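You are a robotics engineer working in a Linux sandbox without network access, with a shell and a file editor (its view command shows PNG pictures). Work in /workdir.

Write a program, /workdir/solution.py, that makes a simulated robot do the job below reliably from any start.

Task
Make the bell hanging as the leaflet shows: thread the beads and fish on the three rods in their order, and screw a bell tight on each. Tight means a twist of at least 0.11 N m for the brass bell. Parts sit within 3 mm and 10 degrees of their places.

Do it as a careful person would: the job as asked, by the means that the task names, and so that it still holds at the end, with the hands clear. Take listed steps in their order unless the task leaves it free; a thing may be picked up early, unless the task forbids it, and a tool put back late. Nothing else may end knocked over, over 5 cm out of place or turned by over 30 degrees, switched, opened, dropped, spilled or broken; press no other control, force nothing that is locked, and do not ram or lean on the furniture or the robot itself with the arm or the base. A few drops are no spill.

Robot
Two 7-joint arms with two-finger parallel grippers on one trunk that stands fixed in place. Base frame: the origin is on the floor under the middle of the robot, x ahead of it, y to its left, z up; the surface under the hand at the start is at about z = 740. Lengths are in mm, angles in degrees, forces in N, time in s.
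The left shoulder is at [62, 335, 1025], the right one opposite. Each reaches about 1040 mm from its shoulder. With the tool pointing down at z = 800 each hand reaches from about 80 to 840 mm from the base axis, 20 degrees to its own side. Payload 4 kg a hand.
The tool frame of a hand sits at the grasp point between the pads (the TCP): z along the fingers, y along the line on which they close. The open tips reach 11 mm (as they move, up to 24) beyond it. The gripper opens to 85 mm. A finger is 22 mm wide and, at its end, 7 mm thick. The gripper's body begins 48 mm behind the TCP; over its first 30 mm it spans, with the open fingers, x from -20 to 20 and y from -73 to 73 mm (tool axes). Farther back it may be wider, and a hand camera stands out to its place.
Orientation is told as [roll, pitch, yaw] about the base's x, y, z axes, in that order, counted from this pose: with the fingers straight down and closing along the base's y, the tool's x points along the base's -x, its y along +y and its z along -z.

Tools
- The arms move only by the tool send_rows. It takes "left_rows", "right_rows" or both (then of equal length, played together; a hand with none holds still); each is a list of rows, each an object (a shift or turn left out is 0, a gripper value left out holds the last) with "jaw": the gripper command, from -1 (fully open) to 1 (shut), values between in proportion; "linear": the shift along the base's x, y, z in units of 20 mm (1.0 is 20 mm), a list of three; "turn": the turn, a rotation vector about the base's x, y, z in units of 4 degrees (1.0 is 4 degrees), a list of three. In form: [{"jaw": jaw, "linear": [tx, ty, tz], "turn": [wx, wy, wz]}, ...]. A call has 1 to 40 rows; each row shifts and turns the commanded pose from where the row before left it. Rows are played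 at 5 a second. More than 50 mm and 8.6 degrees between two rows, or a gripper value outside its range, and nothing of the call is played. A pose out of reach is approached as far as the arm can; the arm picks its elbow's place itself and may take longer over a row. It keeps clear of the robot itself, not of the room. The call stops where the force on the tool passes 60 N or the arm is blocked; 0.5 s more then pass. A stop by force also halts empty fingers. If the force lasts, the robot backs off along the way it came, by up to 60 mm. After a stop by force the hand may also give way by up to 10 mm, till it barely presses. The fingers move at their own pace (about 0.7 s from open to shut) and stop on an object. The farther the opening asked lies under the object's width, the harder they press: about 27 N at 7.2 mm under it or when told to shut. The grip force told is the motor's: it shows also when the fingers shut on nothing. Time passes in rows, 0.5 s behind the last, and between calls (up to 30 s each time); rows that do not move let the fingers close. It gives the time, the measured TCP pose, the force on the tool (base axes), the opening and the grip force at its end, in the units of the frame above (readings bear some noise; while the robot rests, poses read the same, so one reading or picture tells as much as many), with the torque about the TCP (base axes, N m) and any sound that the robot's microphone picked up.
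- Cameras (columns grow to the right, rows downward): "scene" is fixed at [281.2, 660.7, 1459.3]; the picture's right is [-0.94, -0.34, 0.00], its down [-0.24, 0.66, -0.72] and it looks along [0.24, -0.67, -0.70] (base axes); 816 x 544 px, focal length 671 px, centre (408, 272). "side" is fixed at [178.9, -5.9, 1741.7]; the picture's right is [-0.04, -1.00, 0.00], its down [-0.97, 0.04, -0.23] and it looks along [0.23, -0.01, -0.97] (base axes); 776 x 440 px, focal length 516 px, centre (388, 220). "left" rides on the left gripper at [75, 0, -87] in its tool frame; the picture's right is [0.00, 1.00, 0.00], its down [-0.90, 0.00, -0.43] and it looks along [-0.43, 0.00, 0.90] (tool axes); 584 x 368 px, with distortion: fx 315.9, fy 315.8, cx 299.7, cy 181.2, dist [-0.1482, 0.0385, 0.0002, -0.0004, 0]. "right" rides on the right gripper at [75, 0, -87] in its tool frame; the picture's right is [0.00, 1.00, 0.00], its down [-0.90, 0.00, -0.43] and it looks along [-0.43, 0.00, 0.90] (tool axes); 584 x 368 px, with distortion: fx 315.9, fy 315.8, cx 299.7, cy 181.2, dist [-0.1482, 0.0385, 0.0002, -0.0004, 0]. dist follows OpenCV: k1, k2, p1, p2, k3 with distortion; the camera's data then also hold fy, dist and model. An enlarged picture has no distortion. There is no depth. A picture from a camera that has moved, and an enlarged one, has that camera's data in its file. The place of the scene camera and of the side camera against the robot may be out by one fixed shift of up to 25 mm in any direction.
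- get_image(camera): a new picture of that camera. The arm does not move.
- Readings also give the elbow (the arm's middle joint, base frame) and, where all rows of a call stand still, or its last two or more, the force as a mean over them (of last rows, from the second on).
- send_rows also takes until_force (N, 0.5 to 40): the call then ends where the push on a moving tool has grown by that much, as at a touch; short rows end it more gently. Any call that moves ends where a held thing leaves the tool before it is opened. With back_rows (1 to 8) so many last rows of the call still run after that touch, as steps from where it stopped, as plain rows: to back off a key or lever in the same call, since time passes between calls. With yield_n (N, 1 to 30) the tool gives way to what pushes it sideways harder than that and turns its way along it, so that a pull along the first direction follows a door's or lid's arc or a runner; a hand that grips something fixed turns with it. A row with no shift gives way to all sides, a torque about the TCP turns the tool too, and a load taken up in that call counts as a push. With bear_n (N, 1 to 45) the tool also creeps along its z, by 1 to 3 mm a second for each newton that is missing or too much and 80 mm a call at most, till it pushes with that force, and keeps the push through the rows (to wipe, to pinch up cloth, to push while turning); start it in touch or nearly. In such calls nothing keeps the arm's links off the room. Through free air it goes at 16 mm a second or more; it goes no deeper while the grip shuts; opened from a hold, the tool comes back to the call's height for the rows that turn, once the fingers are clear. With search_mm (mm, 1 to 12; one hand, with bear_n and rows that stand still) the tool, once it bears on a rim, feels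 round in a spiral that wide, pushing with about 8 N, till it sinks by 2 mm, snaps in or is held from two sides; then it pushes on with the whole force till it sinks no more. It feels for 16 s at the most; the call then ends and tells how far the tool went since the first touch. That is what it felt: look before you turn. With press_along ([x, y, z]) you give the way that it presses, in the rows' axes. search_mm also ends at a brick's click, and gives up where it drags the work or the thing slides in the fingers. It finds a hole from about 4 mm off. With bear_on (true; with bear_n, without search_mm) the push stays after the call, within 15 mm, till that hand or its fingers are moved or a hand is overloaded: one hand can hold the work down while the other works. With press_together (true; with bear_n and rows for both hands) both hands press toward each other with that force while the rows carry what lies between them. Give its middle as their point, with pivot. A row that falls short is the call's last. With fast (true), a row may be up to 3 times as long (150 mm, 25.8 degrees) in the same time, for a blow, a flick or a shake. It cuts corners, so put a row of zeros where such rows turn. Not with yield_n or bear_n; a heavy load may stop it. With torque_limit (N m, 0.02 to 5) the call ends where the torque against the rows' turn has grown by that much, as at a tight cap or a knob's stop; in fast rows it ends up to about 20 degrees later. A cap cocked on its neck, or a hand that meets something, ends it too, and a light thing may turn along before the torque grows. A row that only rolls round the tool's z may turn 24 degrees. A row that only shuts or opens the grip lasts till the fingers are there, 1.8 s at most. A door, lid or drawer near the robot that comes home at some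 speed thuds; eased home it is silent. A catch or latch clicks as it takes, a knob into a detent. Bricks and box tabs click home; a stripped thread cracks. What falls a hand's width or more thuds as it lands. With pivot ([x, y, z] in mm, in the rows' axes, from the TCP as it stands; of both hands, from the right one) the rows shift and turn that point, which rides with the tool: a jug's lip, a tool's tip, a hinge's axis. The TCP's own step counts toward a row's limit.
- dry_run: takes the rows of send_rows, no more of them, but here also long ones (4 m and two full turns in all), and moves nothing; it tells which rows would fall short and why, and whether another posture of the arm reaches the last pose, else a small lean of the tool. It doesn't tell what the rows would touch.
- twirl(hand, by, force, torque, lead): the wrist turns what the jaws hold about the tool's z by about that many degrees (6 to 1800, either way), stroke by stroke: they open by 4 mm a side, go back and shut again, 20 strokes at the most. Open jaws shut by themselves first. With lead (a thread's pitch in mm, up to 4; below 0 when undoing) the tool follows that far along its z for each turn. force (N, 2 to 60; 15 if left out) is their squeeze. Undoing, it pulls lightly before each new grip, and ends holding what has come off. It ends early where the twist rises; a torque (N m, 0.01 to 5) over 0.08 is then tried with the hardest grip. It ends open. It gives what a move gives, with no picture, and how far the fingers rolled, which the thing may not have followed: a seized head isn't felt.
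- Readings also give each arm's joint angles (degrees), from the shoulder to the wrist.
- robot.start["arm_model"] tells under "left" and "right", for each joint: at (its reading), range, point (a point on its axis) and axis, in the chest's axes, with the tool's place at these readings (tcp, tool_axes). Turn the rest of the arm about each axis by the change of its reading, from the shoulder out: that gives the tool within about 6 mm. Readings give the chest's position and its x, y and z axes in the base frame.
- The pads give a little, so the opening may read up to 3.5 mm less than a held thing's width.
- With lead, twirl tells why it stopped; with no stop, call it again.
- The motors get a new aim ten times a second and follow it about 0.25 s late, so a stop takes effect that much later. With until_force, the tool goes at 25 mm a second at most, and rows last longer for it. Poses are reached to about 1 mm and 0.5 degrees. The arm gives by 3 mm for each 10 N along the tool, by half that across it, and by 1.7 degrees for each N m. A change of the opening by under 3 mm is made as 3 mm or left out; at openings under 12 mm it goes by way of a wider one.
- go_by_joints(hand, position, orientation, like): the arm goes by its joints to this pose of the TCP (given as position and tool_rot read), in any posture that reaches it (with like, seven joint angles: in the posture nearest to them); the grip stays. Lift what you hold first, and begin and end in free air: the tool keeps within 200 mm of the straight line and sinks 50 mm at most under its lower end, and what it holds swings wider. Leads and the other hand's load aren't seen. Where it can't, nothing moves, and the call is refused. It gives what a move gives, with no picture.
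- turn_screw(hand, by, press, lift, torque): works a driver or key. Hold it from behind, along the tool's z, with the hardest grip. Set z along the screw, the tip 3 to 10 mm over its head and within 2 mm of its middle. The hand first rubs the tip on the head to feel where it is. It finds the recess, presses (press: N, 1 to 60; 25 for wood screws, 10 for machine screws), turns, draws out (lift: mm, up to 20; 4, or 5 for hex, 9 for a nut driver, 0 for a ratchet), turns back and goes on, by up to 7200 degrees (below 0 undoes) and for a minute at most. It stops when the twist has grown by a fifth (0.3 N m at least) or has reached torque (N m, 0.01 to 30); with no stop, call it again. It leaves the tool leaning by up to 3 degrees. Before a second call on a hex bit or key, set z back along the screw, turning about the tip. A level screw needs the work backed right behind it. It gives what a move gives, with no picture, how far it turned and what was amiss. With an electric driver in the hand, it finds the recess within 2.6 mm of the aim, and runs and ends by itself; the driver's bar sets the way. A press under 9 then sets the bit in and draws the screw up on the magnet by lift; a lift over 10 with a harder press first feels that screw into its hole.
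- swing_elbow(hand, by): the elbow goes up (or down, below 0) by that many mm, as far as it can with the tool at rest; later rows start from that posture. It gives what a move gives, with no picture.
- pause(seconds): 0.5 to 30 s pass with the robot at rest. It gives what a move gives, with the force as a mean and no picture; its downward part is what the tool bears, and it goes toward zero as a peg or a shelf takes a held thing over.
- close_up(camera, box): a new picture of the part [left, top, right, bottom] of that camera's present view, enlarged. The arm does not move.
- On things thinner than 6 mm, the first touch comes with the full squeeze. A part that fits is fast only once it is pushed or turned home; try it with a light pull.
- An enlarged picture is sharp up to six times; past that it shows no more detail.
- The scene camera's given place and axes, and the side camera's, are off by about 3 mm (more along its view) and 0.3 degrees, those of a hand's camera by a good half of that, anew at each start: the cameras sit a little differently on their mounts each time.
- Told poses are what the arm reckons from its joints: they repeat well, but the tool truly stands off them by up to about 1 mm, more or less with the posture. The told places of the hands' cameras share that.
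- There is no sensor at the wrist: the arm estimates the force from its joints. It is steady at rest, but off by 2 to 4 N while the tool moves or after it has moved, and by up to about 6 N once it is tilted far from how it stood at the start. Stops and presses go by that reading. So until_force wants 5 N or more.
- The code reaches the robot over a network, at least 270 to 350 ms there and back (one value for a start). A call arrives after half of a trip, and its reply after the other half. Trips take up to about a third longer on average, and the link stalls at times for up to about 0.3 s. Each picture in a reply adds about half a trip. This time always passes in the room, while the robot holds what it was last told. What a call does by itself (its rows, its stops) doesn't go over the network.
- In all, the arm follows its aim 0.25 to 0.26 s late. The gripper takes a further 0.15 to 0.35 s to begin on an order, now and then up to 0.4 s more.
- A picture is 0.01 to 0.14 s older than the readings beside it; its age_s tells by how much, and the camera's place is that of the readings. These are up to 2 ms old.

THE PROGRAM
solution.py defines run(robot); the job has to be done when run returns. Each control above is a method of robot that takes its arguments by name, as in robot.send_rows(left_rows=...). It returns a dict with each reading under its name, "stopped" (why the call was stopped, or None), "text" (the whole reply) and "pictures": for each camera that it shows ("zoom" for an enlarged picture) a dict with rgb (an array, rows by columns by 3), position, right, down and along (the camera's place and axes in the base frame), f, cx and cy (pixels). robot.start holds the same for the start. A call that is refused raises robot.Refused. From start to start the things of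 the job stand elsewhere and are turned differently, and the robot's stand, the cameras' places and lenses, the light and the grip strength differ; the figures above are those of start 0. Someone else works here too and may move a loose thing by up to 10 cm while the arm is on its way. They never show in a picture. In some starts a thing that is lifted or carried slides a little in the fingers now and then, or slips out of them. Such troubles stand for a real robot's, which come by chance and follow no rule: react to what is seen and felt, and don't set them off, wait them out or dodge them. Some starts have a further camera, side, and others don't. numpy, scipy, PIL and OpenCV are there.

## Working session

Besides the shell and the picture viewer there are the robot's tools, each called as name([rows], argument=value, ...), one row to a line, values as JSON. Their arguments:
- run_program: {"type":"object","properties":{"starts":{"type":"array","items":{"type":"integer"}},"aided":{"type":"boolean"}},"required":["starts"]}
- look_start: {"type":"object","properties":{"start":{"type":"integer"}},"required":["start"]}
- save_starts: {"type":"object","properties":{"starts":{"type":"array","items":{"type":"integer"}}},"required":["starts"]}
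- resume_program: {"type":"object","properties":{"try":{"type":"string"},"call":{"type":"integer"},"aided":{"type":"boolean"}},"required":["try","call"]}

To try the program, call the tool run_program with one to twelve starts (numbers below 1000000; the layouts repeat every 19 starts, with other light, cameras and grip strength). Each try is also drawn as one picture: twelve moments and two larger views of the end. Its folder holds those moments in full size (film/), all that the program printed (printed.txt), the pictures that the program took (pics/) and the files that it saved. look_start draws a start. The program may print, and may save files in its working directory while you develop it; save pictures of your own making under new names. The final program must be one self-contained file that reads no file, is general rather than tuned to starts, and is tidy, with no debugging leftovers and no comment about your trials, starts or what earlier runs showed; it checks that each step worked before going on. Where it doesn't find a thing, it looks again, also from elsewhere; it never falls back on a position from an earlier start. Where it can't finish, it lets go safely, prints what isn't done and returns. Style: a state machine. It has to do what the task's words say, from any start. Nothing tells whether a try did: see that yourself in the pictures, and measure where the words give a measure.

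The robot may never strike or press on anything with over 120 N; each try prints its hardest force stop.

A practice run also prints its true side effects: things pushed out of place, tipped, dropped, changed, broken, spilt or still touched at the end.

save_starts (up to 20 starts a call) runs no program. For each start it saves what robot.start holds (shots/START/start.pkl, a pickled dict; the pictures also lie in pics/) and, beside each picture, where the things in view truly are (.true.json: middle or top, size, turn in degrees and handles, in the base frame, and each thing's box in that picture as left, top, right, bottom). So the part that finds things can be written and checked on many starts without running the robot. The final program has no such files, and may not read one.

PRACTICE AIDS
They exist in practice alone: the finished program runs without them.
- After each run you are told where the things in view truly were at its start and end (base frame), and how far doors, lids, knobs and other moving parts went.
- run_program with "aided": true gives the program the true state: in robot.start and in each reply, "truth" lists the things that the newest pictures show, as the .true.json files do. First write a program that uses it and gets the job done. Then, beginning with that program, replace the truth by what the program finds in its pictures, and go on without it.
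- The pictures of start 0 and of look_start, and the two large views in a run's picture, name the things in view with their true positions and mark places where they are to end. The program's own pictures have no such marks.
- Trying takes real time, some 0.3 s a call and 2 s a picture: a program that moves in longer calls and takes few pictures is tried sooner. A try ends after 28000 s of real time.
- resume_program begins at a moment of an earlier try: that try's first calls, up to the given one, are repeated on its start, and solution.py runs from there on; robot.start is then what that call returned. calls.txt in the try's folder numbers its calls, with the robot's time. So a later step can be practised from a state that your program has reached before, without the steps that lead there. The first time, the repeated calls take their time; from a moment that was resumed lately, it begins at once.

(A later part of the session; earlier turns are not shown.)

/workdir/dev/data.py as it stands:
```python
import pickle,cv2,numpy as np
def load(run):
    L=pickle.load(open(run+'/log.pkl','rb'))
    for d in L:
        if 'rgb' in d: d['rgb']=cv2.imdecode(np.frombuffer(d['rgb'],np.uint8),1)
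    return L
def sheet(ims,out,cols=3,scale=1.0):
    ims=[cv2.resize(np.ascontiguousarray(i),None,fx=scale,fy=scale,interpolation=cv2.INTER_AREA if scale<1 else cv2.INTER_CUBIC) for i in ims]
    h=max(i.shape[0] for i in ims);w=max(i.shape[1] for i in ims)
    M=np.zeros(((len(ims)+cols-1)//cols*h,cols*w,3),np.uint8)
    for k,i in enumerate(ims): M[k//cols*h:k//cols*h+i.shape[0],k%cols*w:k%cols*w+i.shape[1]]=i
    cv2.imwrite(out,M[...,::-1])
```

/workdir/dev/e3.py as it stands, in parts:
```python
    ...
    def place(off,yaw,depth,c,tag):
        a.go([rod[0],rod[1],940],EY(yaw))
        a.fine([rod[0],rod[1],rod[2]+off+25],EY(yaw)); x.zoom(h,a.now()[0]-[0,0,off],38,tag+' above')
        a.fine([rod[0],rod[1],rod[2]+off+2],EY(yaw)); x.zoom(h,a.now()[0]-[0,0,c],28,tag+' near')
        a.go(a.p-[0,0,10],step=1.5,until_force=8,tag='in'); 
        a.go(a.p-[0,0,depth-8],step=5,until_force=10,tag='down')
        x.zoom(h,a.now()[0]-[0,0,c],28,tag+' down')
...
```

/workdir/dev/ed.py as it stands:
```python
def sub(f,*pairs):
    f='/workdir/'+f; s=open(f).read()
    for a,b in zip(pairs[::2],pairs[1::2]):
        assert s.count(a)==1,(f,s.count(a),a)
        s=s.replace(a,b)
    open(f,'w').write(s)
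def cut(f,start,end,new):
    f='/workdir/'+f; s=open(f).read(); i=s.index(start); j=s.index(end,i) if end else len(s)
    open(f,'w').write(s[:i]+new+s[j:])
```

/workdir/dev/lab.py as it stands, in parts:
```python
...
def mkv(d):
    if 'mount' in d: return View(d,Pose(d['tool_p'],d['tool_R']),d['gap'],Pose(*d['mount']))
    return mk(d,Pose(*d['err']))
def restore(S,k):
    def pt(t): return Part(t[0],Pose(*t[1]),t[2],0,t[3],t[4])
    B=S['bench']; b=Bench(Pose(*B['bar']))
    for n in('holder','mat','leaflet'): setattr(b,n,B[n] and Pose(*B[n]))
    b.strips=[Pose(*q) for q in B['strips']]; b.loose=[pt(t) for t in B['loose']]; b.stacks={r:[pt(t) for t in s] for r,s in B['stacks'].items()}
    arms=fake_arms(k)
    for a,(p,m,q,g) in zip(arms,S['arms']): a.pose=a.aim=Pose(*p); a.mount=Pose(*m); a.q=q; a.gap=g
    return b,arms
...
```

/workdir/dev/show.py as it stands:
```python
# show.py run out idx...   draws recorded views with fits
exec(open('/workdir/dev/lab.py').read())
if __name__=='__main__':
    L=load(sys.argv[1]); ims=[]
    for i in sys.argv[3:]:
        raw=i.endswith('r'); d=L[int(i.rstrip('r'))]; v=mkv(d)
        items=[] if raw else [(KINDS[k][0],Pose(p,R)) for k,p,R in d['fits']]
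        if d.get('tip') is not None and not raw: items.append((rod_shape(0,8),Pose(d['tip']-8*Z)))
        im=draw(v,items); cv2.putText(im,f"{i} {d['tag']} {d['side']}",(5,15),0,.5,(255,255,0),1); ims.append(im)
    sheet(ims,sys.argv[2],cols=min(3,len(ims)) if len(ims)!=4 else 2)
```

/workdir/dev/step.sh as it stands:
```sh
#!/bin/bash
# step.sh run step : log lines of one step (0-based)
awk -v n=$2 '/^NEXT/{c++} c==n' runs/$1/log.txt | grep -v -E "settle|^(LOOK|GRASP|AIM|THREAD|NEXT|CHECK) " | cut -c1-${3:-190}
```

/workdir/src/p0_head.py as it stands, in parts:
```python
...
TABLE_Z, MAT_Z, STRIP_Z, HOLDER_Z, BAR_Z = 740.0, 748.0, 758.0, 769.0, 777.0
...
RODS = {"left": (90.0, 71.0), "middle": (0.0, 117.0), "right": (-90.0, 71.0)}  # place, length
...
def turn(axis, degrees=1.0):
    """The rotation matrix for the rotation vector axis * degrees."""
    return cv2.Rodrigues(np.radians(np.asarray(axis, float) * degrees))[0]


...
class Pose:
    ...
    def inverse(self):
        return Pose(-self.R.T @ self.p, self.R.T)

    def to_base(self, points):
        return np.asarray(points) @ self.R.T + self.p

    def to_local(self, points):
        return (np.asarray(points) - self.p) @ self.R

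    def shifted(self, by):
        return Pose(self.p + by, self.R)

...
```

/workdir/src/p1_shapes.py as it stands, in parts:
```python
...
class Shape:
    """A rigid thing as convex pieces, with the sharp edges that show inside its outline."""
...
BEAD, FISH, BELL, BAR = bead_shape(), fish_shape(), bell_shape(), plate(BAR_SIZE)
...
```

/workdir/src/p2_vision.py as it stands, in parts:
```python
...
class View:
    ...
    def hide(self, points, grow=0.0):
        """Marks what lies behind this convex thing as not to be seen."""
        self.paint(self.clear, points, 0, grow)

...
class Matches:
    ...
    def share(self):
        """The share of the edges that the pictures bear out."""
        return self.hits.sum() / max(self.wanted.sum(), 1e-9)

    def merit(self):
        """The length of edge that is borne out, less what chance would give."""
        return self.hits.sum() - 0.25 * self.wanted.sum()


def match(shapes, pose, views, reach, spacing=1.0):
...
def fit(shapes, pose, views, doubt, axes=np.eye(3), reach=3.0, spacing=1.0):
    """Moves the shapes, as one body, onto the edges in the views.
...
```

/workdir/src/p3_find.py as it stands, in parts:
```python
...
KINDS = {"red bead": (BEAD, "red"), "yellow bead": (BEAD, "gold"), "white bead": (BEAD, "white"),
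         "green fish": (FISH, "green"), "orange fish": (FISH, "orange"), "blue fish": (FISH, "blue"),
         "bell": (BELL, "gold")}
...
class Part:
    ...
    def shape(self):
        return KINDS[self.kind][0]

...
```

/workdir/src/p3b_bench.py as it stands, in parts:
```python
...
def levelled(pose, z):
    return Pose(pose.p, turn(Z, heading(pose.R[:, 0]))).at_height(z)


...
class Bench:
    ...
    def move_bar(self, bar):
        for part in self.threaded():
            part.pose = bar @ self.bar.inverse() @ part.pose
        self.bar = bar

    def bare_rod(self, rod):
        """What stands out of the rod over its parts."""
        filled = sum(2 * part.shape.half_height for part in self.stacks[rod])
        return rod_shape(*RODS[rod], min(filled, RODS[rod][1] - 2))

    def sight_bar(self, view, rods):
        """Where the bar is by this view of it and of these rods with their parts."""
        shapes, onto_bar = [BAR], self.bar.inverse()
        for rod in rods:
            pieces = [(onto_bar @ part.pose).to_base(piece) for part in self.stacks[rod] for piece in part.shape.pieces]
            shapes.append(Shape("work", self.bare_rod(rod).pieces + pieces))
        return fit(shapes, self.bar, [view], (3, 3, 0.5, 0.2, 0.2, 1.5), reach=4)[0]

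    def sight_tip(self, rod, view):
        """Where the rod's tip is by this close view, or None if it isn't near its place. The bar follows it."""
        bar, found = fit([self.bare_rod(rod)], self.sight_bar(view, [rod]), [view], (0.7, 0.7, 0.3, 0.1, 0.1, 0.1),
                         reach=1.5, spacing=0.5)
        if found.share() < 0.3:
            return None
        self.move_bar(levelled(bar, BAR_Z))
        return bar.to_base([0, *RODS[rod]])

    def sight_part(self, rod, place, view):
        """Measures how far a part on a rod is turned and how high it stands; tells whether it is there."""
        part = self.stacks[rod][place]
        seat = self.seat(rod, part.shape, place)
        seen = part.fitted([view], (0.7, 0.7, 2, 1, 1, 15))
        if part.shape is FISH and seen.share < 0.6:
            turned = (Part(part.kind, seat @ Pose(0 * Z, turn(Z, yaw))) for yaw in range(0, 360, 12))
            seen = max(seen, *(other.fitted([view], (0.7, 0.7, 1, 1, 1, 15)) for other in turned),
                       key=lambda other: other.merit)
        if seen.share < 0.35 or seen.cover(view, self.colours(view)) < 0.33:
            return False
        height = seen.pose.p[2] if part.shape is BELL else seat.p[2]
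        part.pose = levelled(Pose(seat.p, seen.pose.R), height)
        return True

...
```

```bash
cd /workdir; ls dev; tail -60 runs/016_start54/solution.py | cut -c1-220; grep -h -A3 "twirl" runs/013_start{39,41,48}/log.txt | grep twirl | cut -c1-200
```

```text
bias.py
build.sh
cal.pkl
data.py
e1.py
e2.py
e3.py
e4.py
e5.py
e6.py
ed.py
g1.py
handlog.pkl
hook_skew.py
lab.py
mont.py
rect.py
show.py
step.sh
surveys.pkl
truth.py
wrap.py
xlib.py
yaws.py

    def tighten(self):
        bell = self.bench.stacks[self.rod][-1]
        arm, tool = self.planner.twirling(bell, self.arm)
        self.use(arm).set_gap(BELL.width + 12)
        arm.fly(tool.backed(25), self.terrain())
        arm.settle(tool.backed(12))
        if arm.line(arm.aim.backed(-12), 3, until_force=8):
            return State.TIGHTEN
        for _ in range(6):
            stopped = arm.twirl(720, TIGHT)
            if stopped:
                break
        arm.set_gap(BELL.width + 12)
        arm.line(arm.joints.within_reach(arm.aim.shifted(30 * Z)), 8)
        return State.NEXT if stopped and "torque asked for" in stopped else State.TIGHTEN

    def next(self):
        self.todo.pop(0)
        self.visits.clear()
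        self.shunned = []
        return State.CHOOSE if self.todo else State.FINISH

    # ------------------------------------------------------------ states: mishaps and the end

    def recover(self):
        """Backs off after a move that failed, and takes the step up again."""
        arm = self.arm
        arm.aim = arm.pose
        arm.line(arm.joints.within_reach(arm.aim.shifted(40 * Z)), 10)
        if self.bench is None or self.bench.leaflet is None:
            return State.READY
        if self.hold:
            return State.AIM if self.grip.rod else State.SET_DOWN
        return State.CHOOSE

    def finish(self):
        if self.hold:
            self.visits.clear()
            self.grip.rod = None
            self.set_down()
        self.arm.park(self.terrain())
        return State.DONE


def run(robot):
    Job(robot).run()
def run(robot):
    np.set_printoptions(precision=2,suppress=True,linewidth=200)
    for side in('left','right'):
        a=Arm(robot,side); print(side,'start',a.mount.p,turn_of(a.mount.R))
        def m(tag):
            r=robot.get_image(camera=side); c=camera_pose(r['pictures'][side]); M=a.pose.inverse()@c
            print(' ',tag,M.p,turn_of(M.R),side+'_position' in r, end='')
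            a.take(robot.pause(seconds=.5)); M=a.pose.inverse()@c; print(' after pause',M.p)
        m('still')
        a.go_home(); m('home'); a.park(None); m('park')
        a.fly(Pose(np.array([450,0,1000.]),tool_turn(0)),None); m('a')
        a.fly(Pose(np.array([450,0,950.]),tool_turn(200*a.sign,-20)),None); m('b')
        a.park(None)
    stop twirl #523 None [700.6 100.1 885.9] [ 0.1  0.1 -1. ] {'fingers rolled': 720.0, 'strokes': 6} 
    stop twirl #524 None [700.7  99.7 883.7] [-0.8 -1.7 -1.7] {'fingers rolled': 720.0, 'strokes': 6} 
    stop twirl #525 the twist at the wrist rose to the torque asked for [700.7  99.3 884.1] [-0.3 -1.  -0.2] {'fingers rolled': 2.0, 'strokes': 2} 
    stop twirl #568 None [699.1 -81.1 884. ] [ 1.5  1.2 -0.4] {'fingers rolled': 720.0, 'strokes': 5} 
    stop twirl #569 None [699.5 -79.6 882.6] [ 1.8  1.5 -2. ] {'fingers rolled': 720.0, 'strokes': 5} 
    stop twirl #570 the twist at the wrist rose to the torque asked for [699.4 -80.3 882.6] [ 2.  -0.2 -0.8] {'fingers rolled': 11.0, 'strokes': 2} 
    stop twirl #611 None [695.4  17.  933.5] [ 0.1 -1.1 -0.4] {'fingers rolled': 720.0, 'strokes': 6} 
    stop twirl #612 None [695.3  22.9 939.7] [-0.6 -0.8 -0.3] {'fingers rolled': 720.0, 'strokes': 6} 
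    stop twirl #613 the twist at the wrist rose to the torque asked for [695.1  22.8 940. ] [ 0.4 -1.8 -0.2] {'fingers rolled': 13.0, 'strokes': 2} 
    stop twirl #498 None [450.8 100.5 883.2] [1.  1.3 0.8] {'fingers rolled': 720.0, 'strokes': 6} 
    stop twirl #499 None [450.  102.2 881.7] [-0.7  0.9  0.5] {'fingers rolled': 720.0, 'strokes': 6} 
    stop twirl #500 the twist at the wrist rose to the torque asked for [450.7 101.9 881.9] [ 0.9  1.2 -0.5] {'fingers rolled': 11.0, 'strokes': 2} 
    stop twirl #552 None [450.6 -78.7 884.8] [ 0.4  0.7 -0.5] {'fingers rolled': 720.0, 'strokes': 5} 
    stop twirl #553 None [449.4 -78.6 883.3] [-0.5  0.2 -1.5] {'fingers rolled': 720.0, 'strokes': 6} 
    stop twirl #554 the twist at the wrist rose to the torque asked for [449.9 -78.8 883.6] [ 0.5  2.6 -1.7] {'fingers rolled': 2.0, 'strokes': 2} 
    stop twirl #633 None [450.6  11.1 930.1] [-0.2 -0.1 -0.3] {'fingers rolled': 720.0, 'strokes': 5} 
    stop twirl #634 None [450.9  11.4 929.1] [ 0.3  2.4 -0.6] {'fingers rolled': 720.0, 'strokes': 5} 
    stop twirl #635 the twist at the wrist rose to the torque asked for [450.7  11.3 929.3] [-0.5  0.7 -1. ] {'fingers rolled': 12.0, 'strokes': 2} 
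```

```bash
cd /workdir; dev/step.sh 018_start58 13 230 | head -24; awk -v n=13 '/^NEXT/{c++} c==n' runs/018_start58/log.txt | grep -E "settle" | head -3;  python dev/show.py runs/018_start58 view/a.png 115 116 117r
```

```text
CHOOSE #530 t=1292 ('bell', 'middle')
    bell [ 553.9 -238.3  769.4] tilt 2 yaw 6 sh 0.64  -> right middle cost 2.1 lean 9 yaw 111 slant 10 w 33+11 cpu 2.2
    bell [ 554.9 -239.   769.6] tilt 2 yaw -6 sh 0.79 | true d=[ 0.9 -0.   1.6] yaw -177.0 tilt 0 -> right middle cost 2.2 lean 11 yaw 114 slant 10 w 33+11 cpu 6.7
    fit v114 bell [ 554.4 -239.   768.9] tilt 1 yaw -6 sh 0.77 moved [-0.5  0.1 -0.7] | true d=[0.4 0.  0.9] yaw -177.0 tilt 0
    hold v116 gap 32.3 held [-1.9 -0.1 24. ] d [-0.4 -0.1  0.4] dturn [-0.5  0.1 -0.2] slant 10 sh 0.81 | true d=[ 0.3 -0.   1.5] yaw -98.0 tilt 1
    rod middle [701.5  13.1 893.9] d [ 1.2  0.8 -0.1]
    descent ok depth 6.6 lat(tool) [0.1 0.4] F [ 1.4  0.6 -0.5]
    stop send_rows #555 None [699.3  12.  946.3] [2.  0.5 1. ] {'heard': 'thud'} .0, 1.0]]
heard: thud
    stop send_rows #556 None [699.2  11.7 947.2] [2.3 0.1 1.2] {'heard': 'thud'} .0, 1.0]]
heard: thud
    fit v117 bell [702.7  13.3 908.2] tilt 0 yaw -88 sh 0.13 moved [ 0.5  0.3 -0.8] 
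    NOT SEEN middle 5 v117
    fit v118 bell [702.8  13.  908.4] tilt 0 yaw -88 sh 0.12 moved [ 0.5  0.1 -0.6] 
    NOT SEEN middle 5 v118
    fit v119 bell [703.1  12.5 908.3] tilt 0 yaw -87 sh 0.15 moved [ 0.9 -0.3 -0.7] 
    NOT SEEN middle 5 v119
    !! check -> SEARCH
SEARCH #563 t=1349 ('bell', 'middle')
    loose 0 []
    !! search -> CHOOSE
CHOOSE #573 t=1378 ('bell', 'middle')
    !! choose -> SEARCH
SEARCH #573 t=1378 ('bell', 'middle')
    settle calls 1 err(tool) [-0.4  0.2  0.3] aim [0. 0. 0.] turn [-0.2  0.   0.2]
```

View /workdir/view/a.png

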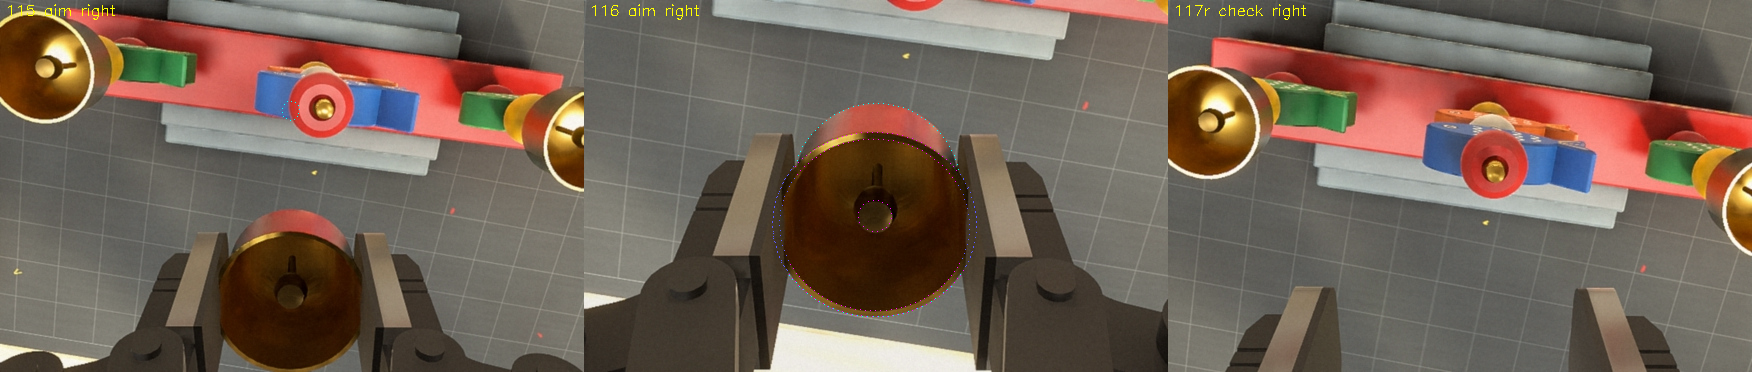

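```bash
cd /workdir; cat > /tmp/t17.py <<'E'
exec(open('/workdir/dev/lab.py').read())
def work(b,rods):
    shapes, onto_bar = [BAR], b.bar.inverse()
    for rod in rods:
        pieces = [(onto_bar @ part.pose).to_base(piece) for part in b.stacks[rod] for piece in part.shape.pieces]
        shapes.append(Shape("work", b.bare_rod(rod).pieces + pieces))
    return shapes
for k in (48,54,58,61,65):
    r=f'runs/018_start{k}'; L=load(r); S=pickle.load(open(r+'/snaps.pkl','rb')); out=[]
    for a,s in enumerate(S[:-1]):
        if s['state']!='aim' or S[a+1]['view']<=s['view']: continue
        b,arms=restore(s,k); d=L[s['view']]; v=mkv(d); rod=s['todo'][0][1]
        v.hide(v.tool.to_base(Pose(*s['hold'][1]).to_base(KINDS[s['hold'][0]][0].points)),1.5)
        def go(bar):
            p,f=fit(work(b,[rod]),bar,[v],(3,3,.5,.2,.2,1.5),reach=4)
            ws=match(work(b,[rod])[1:],p,[v],0.6).share()
            p2,f2=fit([b.bare_rod(rod)],p,[v],(.7,.7,.3,.1,.1,.1),reach=1.5,spacing=.5)
            return p,f.share(),ws,f2.share()
        p,s1,s2,s3=go(b.bar)
        bad=[go(b.bar.shifted(np.array(o))) for o in ([0,10,0],[0,-7,0],[8,0,0],[-6,6,0])]
        bad=[q for q in bad if np.linalg.norm(q[0].p-p.p)>2]
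        out.append(f"{s['view']}:{s1:.2f}/{s2:.2f}/{s3:.2f}"+(f" [{max(q[1] for q in bad):.2f}/{max(q[2] for q in bad):.2f}/{max(q[3] for q in bad):.2f}]" if bad else ''))
    print(k,'  '.join(out))
E
python /tmp/t17.py; grep -h -B0 "descent" runs/01[38]_*/log.txt | awk '{print $2,$4}' | awk '$2<8.1' | sort | uniq -c | sort -k3 -n | tr '\n' ';'
```

```text
48 31:0.86/0.75/0.83 [0.63/0.32/0.33]  38:0.86/0.74/0.75 [0.70/0.37/0.37]  45:0.87/0.81/0.86 [0.74/0.37/0.37]  52:0.89/0.73/0.74 [0.70/0.21/0.35]  75:0.95/0.89/0.79 [0.75/0.21/0.41]  82:0.84/0.54/0.90 [0.73/0.19/0.39]  89:0.76/0.80/0.76 [0.47/0.31/0.25]  96:0.55/0.45/0.74 [0.48/0.20/0.41]  103:0.94/0.90/0.73 [0.78/0.50/0.33]  110:0.92/0.80/0.84 [0.82/0.32/0.53]  117:0.95/0.92/0.73 [0.84/0.63/0.44]  124:0.81/0.65/0.69 [0.69/0.39/0.31]  131:0.79/0.67/0.86 [0.63/0.29/0.35]  143:0.67/0.69/0.85 [0.49/0.25/0.30]
54 24:0.89/0.78/0.88 [0.71/0.39/0.39]  31:0.83/0.85/0.86 [0.65/0.40/0.41]  38:0.75/0.73/0.86 [0.61/0.38/0.39]  45:0.87/0.64/0.87 [0.71/0.17/0.39]  52:0.87/0.62/0.85 [0.76/0.20/0.47]  59:0.89/0.70/0.91 [0.73/0.18/0.41]  66:0.82/0.88/0.76 [0.36/0.23/0.32]  73:0.67/0.66/0.86 [0.54/0.30/0.43]  80:0.91/0.89/0.77 [0.68/0.45/0.21]  87:0.78/0.51/0.83 [0.70/0.26/0.42]  99:0.90/0.83/0.72 [0.75/0.50/0.32]  106:0.88/0.82/0.72 [0.65/0.38/0.41]
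58 24:0.79/0.69/0.82 [0.58/0.31/0.32]  31:0.86/0.92/0.94 [0.72/0.40/0.41]  38:0.72/0.85/0.88 [0.48/0.30/0.31]  45:0.85/0.48/0.80 [0.66/0.18/0.40]  52:0.92/0.82/0.74 [0.83/0.20/0.38]  59:0.89/0.69/0.76 [0.64/0.14/0.33]  66:0.92/0.89/0.87 [0.70/0.55/0.44]  73:0.82/0.70/0.83 [0.65/0.27/0.35]  80:0.86/0.68/0.73 [0.69/0.33/0.32]  87:0.87/0.63/0.88 [0.79/0.41/0.77]  94:0.58/0.71/0.65 [0.44/0.22/0.32]  101:0.88/0.73/0.69 [0.64/0.25/0.30]  108:0.84/0.66/0.76 [0.54/0.21/0.30]  115:0.15/0.14/0.31 [0.25/0.41/0.62]
61 24:0.89/0.77/0.84 [0.70/0.38/0.37]  31:0.95/0.88/0.88 [0.78/0.42/0.42]  38:0.90/0.70/0.77 [0.68/0.23/0.23]  45:0.91/0.76/0.74 [0.74/0.22/0.48]  52:0.93/0.80/0.89 [0.78/0.25/0.45]  64:0.84/0.56/0.84 [0.74/0.18/0.35]  71:0.87/0.81/0.73 [0.71/0.45/0.35]  78:0.87/0.71/0.77 [0.77/0.47/0.50]  85:0.96/0.94/0.79 [0.84/0.63/0.45]  92:0.82/0.58/0.78 [0.76/0.42/0.46]  99:0.92/0.86/0.76 [0.78/0.53/0.36]  106:0.83/0.69/0.71 [0.71/0.47/0.33]  113:0.58/0.13/0.29 [0.76/0.50/0.71]  115:0.60/0.15/0.29 [0.77/0.50/0.76]  118:0.16/0.14/0.16 [0.48/0.30/0.85]  120:0.17/0.14/0.16 [0.48/0.28/0.84]  123:0.36/0.26/0.58 [0.26/0.25/0.38]  130:0.72/0.59/0.89 [0.61/0.27/0.32]
65 24:0.91/0.82/0.84 [0.72/0.38/0.38]  31:0.86/0.78/0.77 [0.71/0.41/0.41]  38:0.92/0.76/0.82 [0.67/0.33/0.34]  45:0.88/0.60/0.77 [0.66/0.21/0.41]  52:0.88/0.64/0.73 [0.78/0.23/0.43]  59:0.83/0.46/0.68 [0.64/0.17/0.39]  61:0.83/0.43/0.67 [0.64/0.16/0.34]  68:0.93/0.89/0.69 [0.74/0.46/0.34]  75:0.80/0.60/0.72 [0.72/0.35/0.34]  82:0.71/0.86/0.65 [0.48/0.28/0.43]  89:0.85/0.68/0.75 [0.74/0.42/0.44]  96:0.87/0.78/0.62 [0.78/0.58/0.30]  103:0.87/0.77/0.78 [0.66/0.23/0.22]  110:0.43/0.83/0.80 [0.19/0.26/0.55]  122:0.65/0.38/0.72 [0.58/0.25/0.24]
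      1 STOP -0.8;      3 STOP -0.7;      3 STOP -0.5;      1 STOP -0.4;      1 STOP 0.0;    162  ;      1 STOP 0.2;      1 STOP 0.4;      1 STOP 0.7;      1 STOP 0.8;      1 ok 0.9;      1 STOP 1.2;      1 STOP 1.6;      1 STOP 1.8;      1 STOP 1.9;      2 STOP 2.7;      1 ok 2.8;      1 ok 3.2;      1 STOP 3.4;      1 ok 3.6;      2 ok 3.7;      2 ok 3.8;      2 ok 3.9;      1 ok 4.0;      2 ok 4.1;      1 STOP 4.2;      1 ok 4.2;      1 ok 4.3;      2 ok 4.5;      2 ok 4.6;      1 ok 4.8;      2 ok 5.0;      1 ok 5.3;      2 ok 5.4;      1 ok 6.0;      1 ok 6.1;      1 ok 6.2;      1 ok 6.4;      2 ok 6.5;      3 ok 6.6;      1 ok 6.7;      2 ok 6.8;      2 ok 6.9;      7 ok 7.0;      4 ok 7.1;      6 ok 7.2;      4 ok 7.3;      8 ok 7.4;      8 ok 7.5;      5 ok 7.6;      9 ok 7.7;      5 ok 7.8;      2 ok 7.9;      2 ok 8.0;
```

```bash
cd /workdir; for r in runs/01[38]_*; do awk '/^NEXT/{c++} c>=11' $r/log.txt | grep -E "descent" | cut -c12-80 | tr '\n' '|' ; echo; done; for r in 48 61 65; do echo == $r; sed -n '/^INSPECT/,$p' runs/018_start$r/log.txt | grep -v -E "^    (settle|stop twirl)" | cut -c1-250 | head -64 | sed "s/\[[0-9.]*, [-0-9.]*, [0-9.]*\], //g; s/stopped in row.*pose now l*//" ; break; done
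```

```text
 ok depth 4.8 lat(tool) [0.5 0.2] F [ 0.7 -0.9 -0.7]| ok depth 5.4 lat(tool) [0.3 0.6] F [2.3 1.1 0. ]| ok depth 0.9 lat(tool) [ 0.6 -0.2] F [0.1 0.  5.3]|
 ok depth 4.1 lat(tool) [0.1 0.2] F [0.7 1.5 5.5]| STOP depth 3.4 lat(tool) [ 0.  -0.3] F [-1.3  1.9 -0.4]| STOP depth 0.8 lat(tool) [0.2 0.9] F [-0.7  0.3  0.6]| STOP depth 0.4 lat(tool) [0.8 0.3] F [ 0.   1.4 -0.8]| ok depth 3.7 lat(tool) [-0.6  0.7] F [-2.1  0.3  5.1]|
 ok depth 4.1 lat(tool) [ 0.6 -0.2] F [0.8 1.4 2.3]| ok depth 3.8 lat(tool) [ 0.2 -0.4] F [-2.5  0.   6.2]| ok depth 5.0 lat(tool) [-0.8 -1. ] F [-0.3  1.3  4.4]|

 ok depth 4.5 lat(tool) [-0.1  0.2] F [-0.6  2.   3.2]| ok depth 4.5 lat(tool) [1.  0.1] F [-0.8  0.2  2.1]| ok depth 4.6 lat(tool) [0.8 1.1] F [ 0.3 -1.7  3.2]|
 ok depth 2.8 lat(tool) [-0.2  0.4] F [ 1.3 -0.4  3.2]| STOP depth 0.0 lat(tool) [ 0.5 -0.6] F [-0.2  1.1  1.8]| STOP depth -0.5 lat(tool) [-0.2 -0.3] F [0.4 0.7 2. ]| STOP depth 0.2 lat(tool) [-0.1  1. ] F [-0.5  0.6  1. ]| STOP depth 1.9 lat(tool) [0.8 0.9] F [ 0.8 -0.1  0.1]| STOP depth -0.8 lat(tool) [ 0.  -0.6] F [ 1.1 -0.4  1.5]| STOP depth -0.5 lat(tool) [ 0.6 -0.1] F [ 0.9 -1.3  1.1]| STOP depth -0.7 lat(tool) [ 0.2 -0.3] F [0.  0.4 2.4]| STOP depth -0.7 lat(tool) [0.3 0.1] F [ 0.5 -0.2  2.2]| STOP depth -0.4 lat(tool) [ 0.4 -0.5] F [0.6 0.4 1.2]| STOP depth -0.7 lat(tool) [-0.3  0.2] F [0.7 0.6 2. ]| STOP depth 1.2 lat(tool) [0.5 0.5] F [0.4 0.8 1.5]| STOP depth -0.5 lat(tool) [-0.1  0.1] F [ 1.2 -0.2  0.5]|
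 ok depth 3.6 lat(tool) [0.5 0.2] F [-0.6 -1.1  3.5]| ok depth 4.0 lat(tool) [-0.1  0.3] F [ 0.8 -0.7  1.7]| ok depth 3.9 lat(tool) [ 0.6 -0.1] F [-1.8  0.3  2.4]|
 ok depth 3.2 lat(tool) [ 0.8 -0. ] F [0.7 2.8 4.5]|
 STOP depth 2.7 lat(tool) [-0.  0.] F [3.9 2.  1.3]| ok depth 4.2 lat(tool) [ 0.3 -0.4] F [2.9 1.4 0.6]| ok depth 6.6 lat(tool) [0.1 0.4] F [ 1.4  0.6 -0.5]|

 ok depth 3.8 lat(tool) [-0.3  0.3] F [1.  3.1 0.9]| ok depth 4.3 lat(tool) [-0.2 -0.3] F [0.4 0.5 3.3]| ok depth 3.7 lat(tool) [0.4 0. ] F [-0.2 -1.4  2.6]|
 ok depth 4.6 lat(tool) [ 0.5 -0.1] F [-3.3  1.6  1.5]| ok depth 3.9 lat(tool) [-0.2 -0.2] F [-1.1  0.3  3.2]| ok depth 5.0 lat(tool) [-0.9  0.1] F [-1.7 -0.5  6.1]|
== 48
INSPECT #679 t=1551 
    fit v147 green fish [549.9 247.6 808.6] tilt 0 yaw -90 sh 0.63 moved [0.  0.3 0.1] | true d=[0.9 1.6 0.6] yaw -90.0 tilt 0
    fit v148 bell [549.8 253.1 860.2] tilt 0 yaw -94 sh 0.78 moved [-0.   0.   0.2] | true d=[-0.2  1.1  0.2] yaw 121.0 tilt 0
    fit v149 orange fish [551.3 157.8 808.9] tilt 0 yaw -86 sh 0.62 moved [0.5 0.5 0.4] | true d=[0.3 1.8 0.9] yaw -86.0 tilt 180
    fit v150 blue fish [551.1 157.3 854.5] tilt 1 yaw -90 sh 0.63 moved [ 0.7  0.  -0. ] | true d=[1.1 1.3 0.5] yaw -90.0 tilt 0
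    fit v151 bell [550.4 163.  906.2] tilt 0 yaw -90 sh 0.76 moved [ 0.  -0.1  0.2] | true d=[0.4 1.  0.2] yaw -44.0 tilt 0
    fit v152 green fish [551.8  67.4 808.7] tilt 1 yaw -88 sh 0.65 moved [0.6 0.1 0.3] | true d=[0.8 1.4 0.7] yaw -89.0 tilt 0
    fit v153 bell [551.1  72.9 860.1] tilt 0 yaw -86 sh 0.76 moved [ 0.1 -0.2  0.1] | true d=[1.1 0.9 0.1] yaw -118.0 tilt 0
    hook left 1 14 right None [-2.7  0.4 -0.1] [-5.1 -3.   3.1]
    TRUTH touch [('gre', -89.0, 5), ('ora', -86.0, 175), ('blu', -90.0, 5), ('gre', -90.0, 5), ('han', -90.0, 5)]
    TRUTH after [('gre', -89.0, 5), ('ora', -86.0, 175), ('blu', -90.0, 5), ('gre', -90.0, 5), ('han', -90.0, 5)]
    hook middle 3 -12 right None [ 2.4  0.3 -0.2] [0.3 1.1 1.4]
    TRUTH touch [('gre', -89.0, 5), ('ora', -86.0, 175), ('blu', -90.0, 5), ('gre', -90.0, 5), ('han', -90.0, 5)]
    TRUTH after [('gre', -89.0, 5), ('ora', -86.0, 175), ('blu', -90.0, 5), ('gre', -90.0, 5), ('han', -90.0, 5)]
    stop send_rows #706  [518.  147.4 812.1] [-3.3  0.6  0.2] {} 
    hook middle 1 18 right ies on the row's line, as far along as the tool got [-3.3 -0.2 -0.8] [-1.9 -0.6  0.5]
    TRUTH touch [('gre', -89.0, 5), ('ora', -86.0, 175), ('blu', -90.0, 5), ('gre', -90.0, 5), ('han', -90.0, 5)]
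    TRUTH after [('gre', -89.0, 0), ('ora', -86.0, 180), ('blu', -90.0, 0), ('gre', -90.0, 0), ('han', -90.0, 0)]
    hook right 1 -25 right None [-3.1  1.7  1.5] [-7.6  0.9  0.2]
    TRUTH touch [('gre', -89.0, 5), ('ora', -86.0, 175), ('blu', -90.0, 5), ('gre', -90.0, 5), ('han', -90.0, 5)]
    TRUTH after [('gre', -89.0, 5), ('ora', -86.0, 175), ('blu', -90.0, 5), ('gre', -90.0, 5), ('han', -90.0, 5)]
INSPECT #712 t=1621 
    fit v155 green fish [550.1 247.5 809.6] tilt 1 yaw -88 sh 0.24 moved [0.  0.1 1.1] | true d=[-3.9  1.5 -0.4] yaw -90.0 tilt 5
    NOT SEEN left 1 v155
    fit v156 bell [550.1 252.6 861.5] tilt 0 yaw -97 sh 0.17 moved [ 0.3 -0.4  1.3] | true d=[-7.9  0.6  0.5] yaw 121.0 tilt 5
    NOT SEEN left 3 v156
    fit v157 orange fish [550.3 157.1 808.8] tilt 0 yaw -87 sh 0.24 moved [-0.  -0.2  0.3] | true d=[-4.7  0.1 -1.2] yaw -86.0 tilt 175
    NOT SEEN middle 1 v157
    fit v158 blue fish [549.7 157.9 853.2] tilt 0 yaw -93 sh 0.31 moved [-0.   0.6 -1.3] | true d=[-8.3  1.9 -2.8] yaw -90.0 tilt 5
    fit v159 bell [550.2 163.8 906.5] tilt 0 yaw -92 sh 0.21 moved [0.2 0.7 0.3] | true d=[-11.8   1.8  -0.5] yaw -44.0 tilt 5
    NOT SEEN middle 5 v159
    fit v160 green fish [550.2  67.6 807. ] tilt 0 yaw -87 sh 0.22 moved [-0.2  0.2 -1.5] | true d=[-3.8  1.6 -3. ] yaw -89.0 tilt 5
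    NOT SEEN right 1 v160
    fit v161 bell [550.3  73.7 859.8] tilt 0 yaw -87 sh 0.16 moved [ 0.2  0.6 -0.3] | true d=[-7.7  1.7 -1.2] yaw -118.0 tilt 5
    NOT SEEN right 3 v161
    !! inspect -> STRAIGHTEN
STRAIGHTEN #723 t=1627 
INSPECT #729 t=1645 
    fit v163 green fish [549.2 246.5 807.3] tilt 0 yaw -88 sh 0.23 moved [-0.1 -0.3 -1.2] | true d=[-4.8  0.5 -2.7] yaw -90.0 tilt 5
    NOT SEEN left 1 v163
    fit v164 bell [549.2 252.7 860.6] tilt 0 yaw -86 sh 0.14 moved [0.1 0.1 0.4] | true d=[-8.8  0.7 -0.4] yaw 121.0 tilt 5
    NOT SEEN left 3 v164
    fit v165 orange fish [549.4 156.6 809.1] tilt 0 yaw -87 sh 0.22 moved [-0.1 -0.3  0.6] | true d=[-5.6 -0.4 -0.9] yaw -86.0 tilt 175
    NOT SEEN middle 1 v165
    fit v166 blue fish [548.7 156.6 853.8] tilt 0 yaw -94 sh 0.26 moved [-0.1 -0.2 -0.7] | true d=[-9.3  0.6 -2.2] yaw -90.0 tilt 5
    fit v167 bell [549.3 163.1 906.4] tilt 0 yaw -89 sh 0.19 moved [0.2 0.5 0.2] | true d=[-12.7   1.1  -0.6] yaw -44.0 tilt 5
    NOT SEEN middle 5 v167
    fit v168 green fish [550.3  67.5 807.6] tilt 0 yaw -84 sh 0.23 moved [ 0.4  0.6 -0.9] | true d=[-3.7  1.5 -2.4] yaw -89.0 tilt 5
    NOT SEEN right 1 v168
    fit v169 bell [548.9  72.2 860.2] tilt 0 yaw -85 sh 0.15 moved [-0.3 -0.5  0.1] | true d=[-9.1  0.2 -0.8] yaw -118.0 tilt 5
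    NOT SEEN right 3 v169
    !! inspect -> STRAIGHTEN
STRAIGHTEN #740 t=1651 
    stop send_rows #744  [519.4 137.4 858.5] [-1.4 -1.7 -1. ] {} 
INSPECT #745 t=1671 
    fit v171 green fish [549.2 247.7 808.9] tilt 0 yaw -90 sh 0.63 moved [-0.2  0.5  0.4] | true d=[-0.8  1.7  0.9] yaw -90.0 tilt 0
    fit v172 bell [549.2 253.  860.4] tilt 0 yaw -95 sh 0.78 moved [-0.1  0.1  0.2] | true d=[-0.8  1.   0.4] yaw 121.0 tilt 0
    fit v173 orange fish [550.3 157.5 809.4] tilt 1 yaw -85 sh 0.60 moved [0.1 0.4 0.9] | true d=[-0.7  0.5  1.4] yaw -85.0 tilt 180
    fit v174 blue fish [552.4 157.9 854.8] tilt 0 yaw -62 sh 0.18 moved [-0.   0.1  0.3] | true d=[1.4 0.9 0.8] yaw -89.0 tilt 0
    fit v175 bell [549.7 163.1 906.3] tilt 0 yaw -87 sh 0.74 moved [-0.   0.2  0.1] | true d=[-0.3  1.1  0.3] yaw -44.0 tilt 0
    fit v176 green fish [550.9  67.3 808.8] tilt 0 yaw -89 sh 0.65 moved [0.6 0.2 0.3] | true d=[0.9 0.3 0.8] yaw -89.0 tilt 0
    fit v177 bell [550.2  72.8 860.4] tilt 0 yaw -86 sh 0.76 moved [-0.  -0.1  0.3] | true d=[0.2 0.8 0.4] yaw -118.0 tilt 0
    !! inspect -> TIGHTEN
TIGHTEN #756 t=1677 
```

```bash
cd /workdir; cat > /tmp/t18.py <<'E'
exec(open('/workdir/dev/lab.py').read())
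import os
for r in sorted(glob.glob('runs/01[38]_*')):
    L=load(r); print(r); last=None
    for i,d in enumerate(L):
        if d['tag'] not in('check','inspect') or not d['truth'] or d['bar'] is None: continue
        b=Pose(*d['bar']); F={}
        for t in d['truth']:
            if t['name'].endswith('fish'):
                q=b.to_local(np.array(t['centre']))
                if abs(q[0])<15 and q[2]>15: F[('L' if q[1]>45 else 'R' if q[1]<-45 else 'M')+str(int(q[2]>55))]=int(t['yaw']+90)
        B=[(t['yaw']+90,t['tilt']) for t in d['truth'] if t['name']=='hanging bar']
        cur=dict(last or {},**F)
        if B: cur['bar']=tuple(map(int,B[0]))
        if cur!=last and F: print('   ',d['step'],d['tag'][:3],' '.join(f'{k}:{v}' for k,v in cur.items() if (last or {}).get(k)!=v),end=';')
        if F: last=cur
    print()
E
python /tmp/t18.py
```

```text
runs/013_start39
    3 che L0:0 bar:(0, 0);    4 che M0:2;    5 che R0:0;    9 che M1:0;
runs/013_start41
    3 che L0:0 bar:(0, 0);    4 che M0:-4;    5 che R0:0;    9 che M1:0;    11 che R0:1;    13 che R0:0;
runs/013_start43
    3 che L0:0 bar:(0, 0);    4 che M0:8;    5 che R0:0;    9 che M1:0;    12 che R0:1;
runs/013_start48
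    3 che L0:0 bar:(0, 0);    4 che M0:-1;    5 che R0:0;
runs/013_start50
    3 che L0:0 bar:(0, 0);    4 che M0:0;    5 che M0:-1 R0:0;    7 che M0:0;    9 che M1:0;    12 che L0:11;    13 che L0:12;
runs/013_start54
    3 che L0:-1 bar:(0, 0);    4 che M0:0;    5 che R0:0;    9 che M1:-1;
runs/018_start48
    3 che L0:0 bar:(0, 0);    4 che M0:4;    5 che R0:0;    9 che M1:0;    12 che R0:1;    13 ins bar:(0, 5);    13 ins bar:(0, 0) M0:5 M1:1;
runs/018_start54
    3 che L0:0 bar:(0, 0);    4 che M0:0;    5 che R0:0;    9 che M1:0;
runs/018_start58
    3 che L0:0 bar:(0, 0);    4 che M0:0;    5 che R0:0;    9 che M1:0;    12 che R0:1;
runs/018_start59

runs/018_start61
    3 che L0:0 bar:(0, 0);    4 che M0:-5;    5 che R0:0;    9 che M1:0;    12 che L0:-6 bar:(-3, 0) M0:-8 R0:4 M1:-9;    13 che L0:-5 M1:-8;    13 ins bar:(-2, 0) R0:5 M1:-9;    13 ins M0:-7 M1:-8;    13 ins M1:-7;
runs/018_start65
    3 che L0:0 bar:(0, 0);    4 che M0:1;    5 che R0:0;    9 che M1:0;    12 che L0:-7 bar:(-6, 0) M0:-4 R0:-5 M1:-1;    13 ins M0:-3 M1:1;
```

```bash
cd /workdir; dev/step.sh 013_start50 11 200; dev/step.sh 013_start50 12 200 | head -12; python - <<'E'
exec(open('/workdir/dev/lab.py').read())
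L=load('runs/013_start50')
for i,d in enumerate(L):
    if d['step'] in (11,12) and d['truth']:
        F=[(t['centre'],t['yaw'],t['tilt']) for t in d['truth'] if t['name']=='green fish' and t['centre'][1]>d['bar'][0][1]]
        if F: print(i,d['step'],d['tag'],d['n'],F)
E
grep -c . runs/013_start50/calls.txt
```

```text
CHOOSE #460 t=792 ('bell', 'left')
    bell [ 370.5 -178.3  765.2] tilt 6 yaw 2 sh 0.82  -> left left cost 1.7 lean 6 yaw 92 slant 0 w 33+11 cpu 0.6
    bell [ 368.1 -178.6  769.1] tilt 1 yaw 2 sh 0.84 | true d=[-0.9 -0.6  1.1] yaw 75.0 tilt 0 -> right left cost 1.1 lean 1 yaw -88 slant 0 w 33+11 cpu 1.8
    fit v99 bell [ 367.5 -176.9  769. ] tilt 0 yaw 2 sh 0.81 moved [-0.6  1.7 -0.1] | true d=[-1.5  1.1  1. ] yaw 75.0 tilt 0
    hold v100 gap 32.0 held [ 2.2  0.5 24.3] d [2.2 0.5 0.6] dturn [ 0.1  1.8 -0. ] slant 2 sh 0.74 | true d=[-1.8  1.3  1.6] yaw 85.0 tilt 1
    rod left [448.8 103.7 848.6] d [-1.4  1.4  0.6]
    descent ok depth 4.5 lat(tool) [-0.1  0.2] F [-0.6  2.   3.2]
    fit v101 bell [448.1 103.2 864.3] tilt 0 yaw -86 sh 0.80 moved [-0.7 -0.7  1.3] | true d=[-1.9  0.2  1.3] yaw 86.0 tilt 0
TIGHTEN #492 t=846 
    stop twirl #500 None [449.2 101.8 883.4] [-1.   0.5  0.1] {'fingers rolled': 720.0, 'strokes': 5} 
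    stop twirl #501 None [449.3 101.1 881.4] [-1.2  0.8  0.8] {'fingers rolled': 720.0, 'strokes': 5} 
    stop twirl #502 the twist at the wrist rose to the torque asked for [449.7 101.6 881.4] [-1.4  0.5  0.7] {'fingers rolled': 2.0, 'strokes': 2} 
CHOOSE #504 t=983 ('bell', 'right')
    bell [ 548.4 -282.5  765.7] tilt 2 yaw -3 sh 0.63  -> right right cost 0.3 lean 2 yaw 87 slant 0 w 33+11 cpu 0.4
    bell [ 548.1 -282.1  769.5] tilt 1 yaw -2 sh 0.82 | true d=[-0.9 -0.1  1.5] yaw -19.0 tilt 0 -> right right cost 0.2 lean 1 yaw 88 slant 0 w 33+11 cpu 2.1
    fit v105 bell [ 548.1 -281.9  769.2] tilt 0 yaw -2 sh 0.91 moved [-0.   0.2 -0.3] | true d=[-0.9  0.1  1.2] yaw -19.0 tilt 0
    hold v106 gap 32.3 held [ 2.4  0.4 24.7] d [2.4 0.4 1. ] dturn [ 0.4 -0.5 -0. ] slant 1 sh 0.93 | true d=[-0.2 -0.4  0.9] yaw 15.0 tilt 1
    rod right [448.9 -78.6 848.6] d [ 0.3 -2.4  0.6]
    descent ok depth 4.5 lat(tool) [1.  0.1] F [-0.8  0.2  2.1]
    fit v107 bell [448.7 -77.9 864.1] tilt 0 yaw -92 sh 0.95 moved [-0.4  0.8  1.1] | true d=[-0.3  0.1  1.1] yaw 15.0 tilt 0
TIGHTEN #534 t=1027 
    stop twirl #542 None [448.9 -78.1 883. ] [-0.1  0.6  0.2] {'fingers rolled': 720.0, 'strokes': 5} 
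    stop twirl #543 None [448.7 -77.8 882.6] [-0.9  0.7 -0.6] {'fingers rolled': 720.0, 'strokes': 6} 
    stop twirl #544 the twist at the wrist rose to the torque asked for [449.1 -77.7 882.8] [-0.5  1.4 -1.5] {'fingers rolled': 11.0, 'strokes': 2} 
96 11 look 464 [([450.0, 97.0, 808.0], -90.0, 0)]
97 11 look 465 [([450.0, 97.0, 808.0], -90.0, 0)]
98 11 look 468 [([450.0, 97.0, 808.0], -90.0, 0)]
99 11 grasp 474 [([450.0, 97.0, 808.0], -90.0, 0)]
100 11 aim 481 [([450.0, 97.0, 808.0], -90.0, 0)]
101 11 check 492 [([449.0, 97.0, 808.0], -90.0, 0)]
102 12 look 508 [([450.0, 96.0, 808.0], -79.0, 0)]
103 12 look 509 [([450.0, 96.0, 808.0], -79.0, 0)]
104 12 look 512 [([450.0, 96.0, 808.0], -79.0, 0)]
105 12 grasp 516 [([450.0, 96.0, 808.0], -79.0, 0)]
106 12 aim 523 [([450.0, 96.0, 808.0], -79.0, 0)]
107 12 check 534 [([450.0, 97.0, 808.0], -79.0, 0)]
589
```

```bash
cd /workdir; rm -rf /tmp/src_old; cp -r src /tmp/src_old; python - <<'E'
import sys; sys.path.insert(0,'dev')
from ed import *
cut('src/p3b_bench.py','    def sight_bar','    def sight_part','''    def sight_bar(self, view, rods):
        """Where the bar is by this view of it and of these rods with their parts; it may have been nudged."""
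        def fitted(x, y, yaw):
            start = self.bar @ Pose(np.array([x, y, 0.0]), turn(Z, yaw))
            return fit([BAR, *work], start, [view], (3, 3, 0.5, 0.2, 0.2, 1.5), reach=4)

        work, onto_bar = [], self.bar.inverse()
        for rod in rods:
            pieces = [(onto_bar @ part.pose).to_base(piece) for part in self.stacks[rod] for piece in part.shape.pieces]
            work.append(Shape("work", self.bare_rod(rod).pieces + pieces))
        tries = [fitted(0, 0, 0)]
        if match(work, tries[0][0], [view], 0.6).share() < 0.35:
            tries += [fitted(*offset) for offset in product((-7, 0, 7), (-14, -7, 0, 7, 14), (-4, 0, 4))]
        return max(tries, key=lambda attempt: attempt[1].merit())[0]

    def sight_tip(self, rod, view):
        """Where the rod's tip is by this close view, or None if it isn't near its place. The bar follows it."""
        bar, found = fit([self.bare_rod(rod)], self.sight_bar(view, [rod]), [view], (0.7, 0.7, 0.3, 0.1, 0.1, 0.1),
                         reach=1.5, spacing=0.5)
        if found.share() < 0.5:
            return None
        self.move_bar(levelled(bar, BAR_Z))
        return bar.to_base([0, *RODS[rod]])

''')
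E
cat > /tmp/t19.py <<'E'
exec(open('/workdir/dev/lab.py').read())
for k in (58,61,65):
    r=f'runs/018_start{k}'; L=load(r); S=pickle.load(open(r+'/snaps.pkl','rb')); out=[]
    for a,s in enumerate(S[:-1]):
        if s['state']!='aim' or S[a+1]['view']<=s['view'] or len(s['todo'])>3: continue
        b,arms=restore(s,k); d=L[s['view']]; v=mkv(d); rod=s['todo'][0][1]
        v.hide(v.tool.to_base(Pose(*s['hold'][1]).to_base(KINDS[s['hold'][0]][0].points)),1.5)
        t0=time.time(); tip=b.sight_tip(rod,v); T=[t for t in d['truth'] if t['name']=='hanging bar']
        tb=T and Pose(np.array(T[0]['centre']),turn(Z,T[0]['yaw']+90)).to_base([0,RODS[rod][0],0])
        print(k,s['view'],rod,tip,tb,T and (T[0]['yaw'],T[0]['tilt']),round(time.time()-t0,1))
E
python /tmp/t19.py
```

```text
58 101 left [700.71 101.51 847.86] [700. 102. 825.] (-90.0, 0) 0.1
58 108 right [700.41 -78.17 848.14] [700. -78. 825.] (-90.0, 0) 0.1
58 115 middle [703.91   3.22 894.72] [704.   3. 825.] (-87.0, 0) 3.2
61 106 left [500.29  49.71 848.18] [500.  49. 825.] (-90.0, 0) 0.1
61 113 right [ 499.02 -138.01  848.17] [ 498.86 -137.95  825.  ] (-92.0, 0) 1.5
61 115 right [ 499.35 -138.1   848.2 ] [ 498.86 -137.95  825.  ] (-92.0, 0) 1.5
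61 118 right [ 498.84 -137.56  848.17] [ 498.86 -137.95  825.  ] (-92.0, 0) 1.6
61 120 right [ 498.88 -137.49  848.24] [ 498.86 -137.95  825.  ] (-92.0, 0) 1.5
61 123 right [ 498.68 -137.62  848.24] [ 498.86 -137.95  825.  ] (-92.0, 0) 1.6
61 130 middle [502.27 -49.87 893.88] [502. -50. 825.] (-93.0, 0) 0.1
65 103 left [500.7  100.7  848.65] [500. 100. 825.] (-90.0, 0) 0.0
65 110 right [498.39 -82.69 847.66] [497.59 -82.51 825.  ] (-96.0, 0) 0.0
65 122 middle [507.24   6.92 894.35] [506.   7. 825.] (-96.0, 0) 0.1
```

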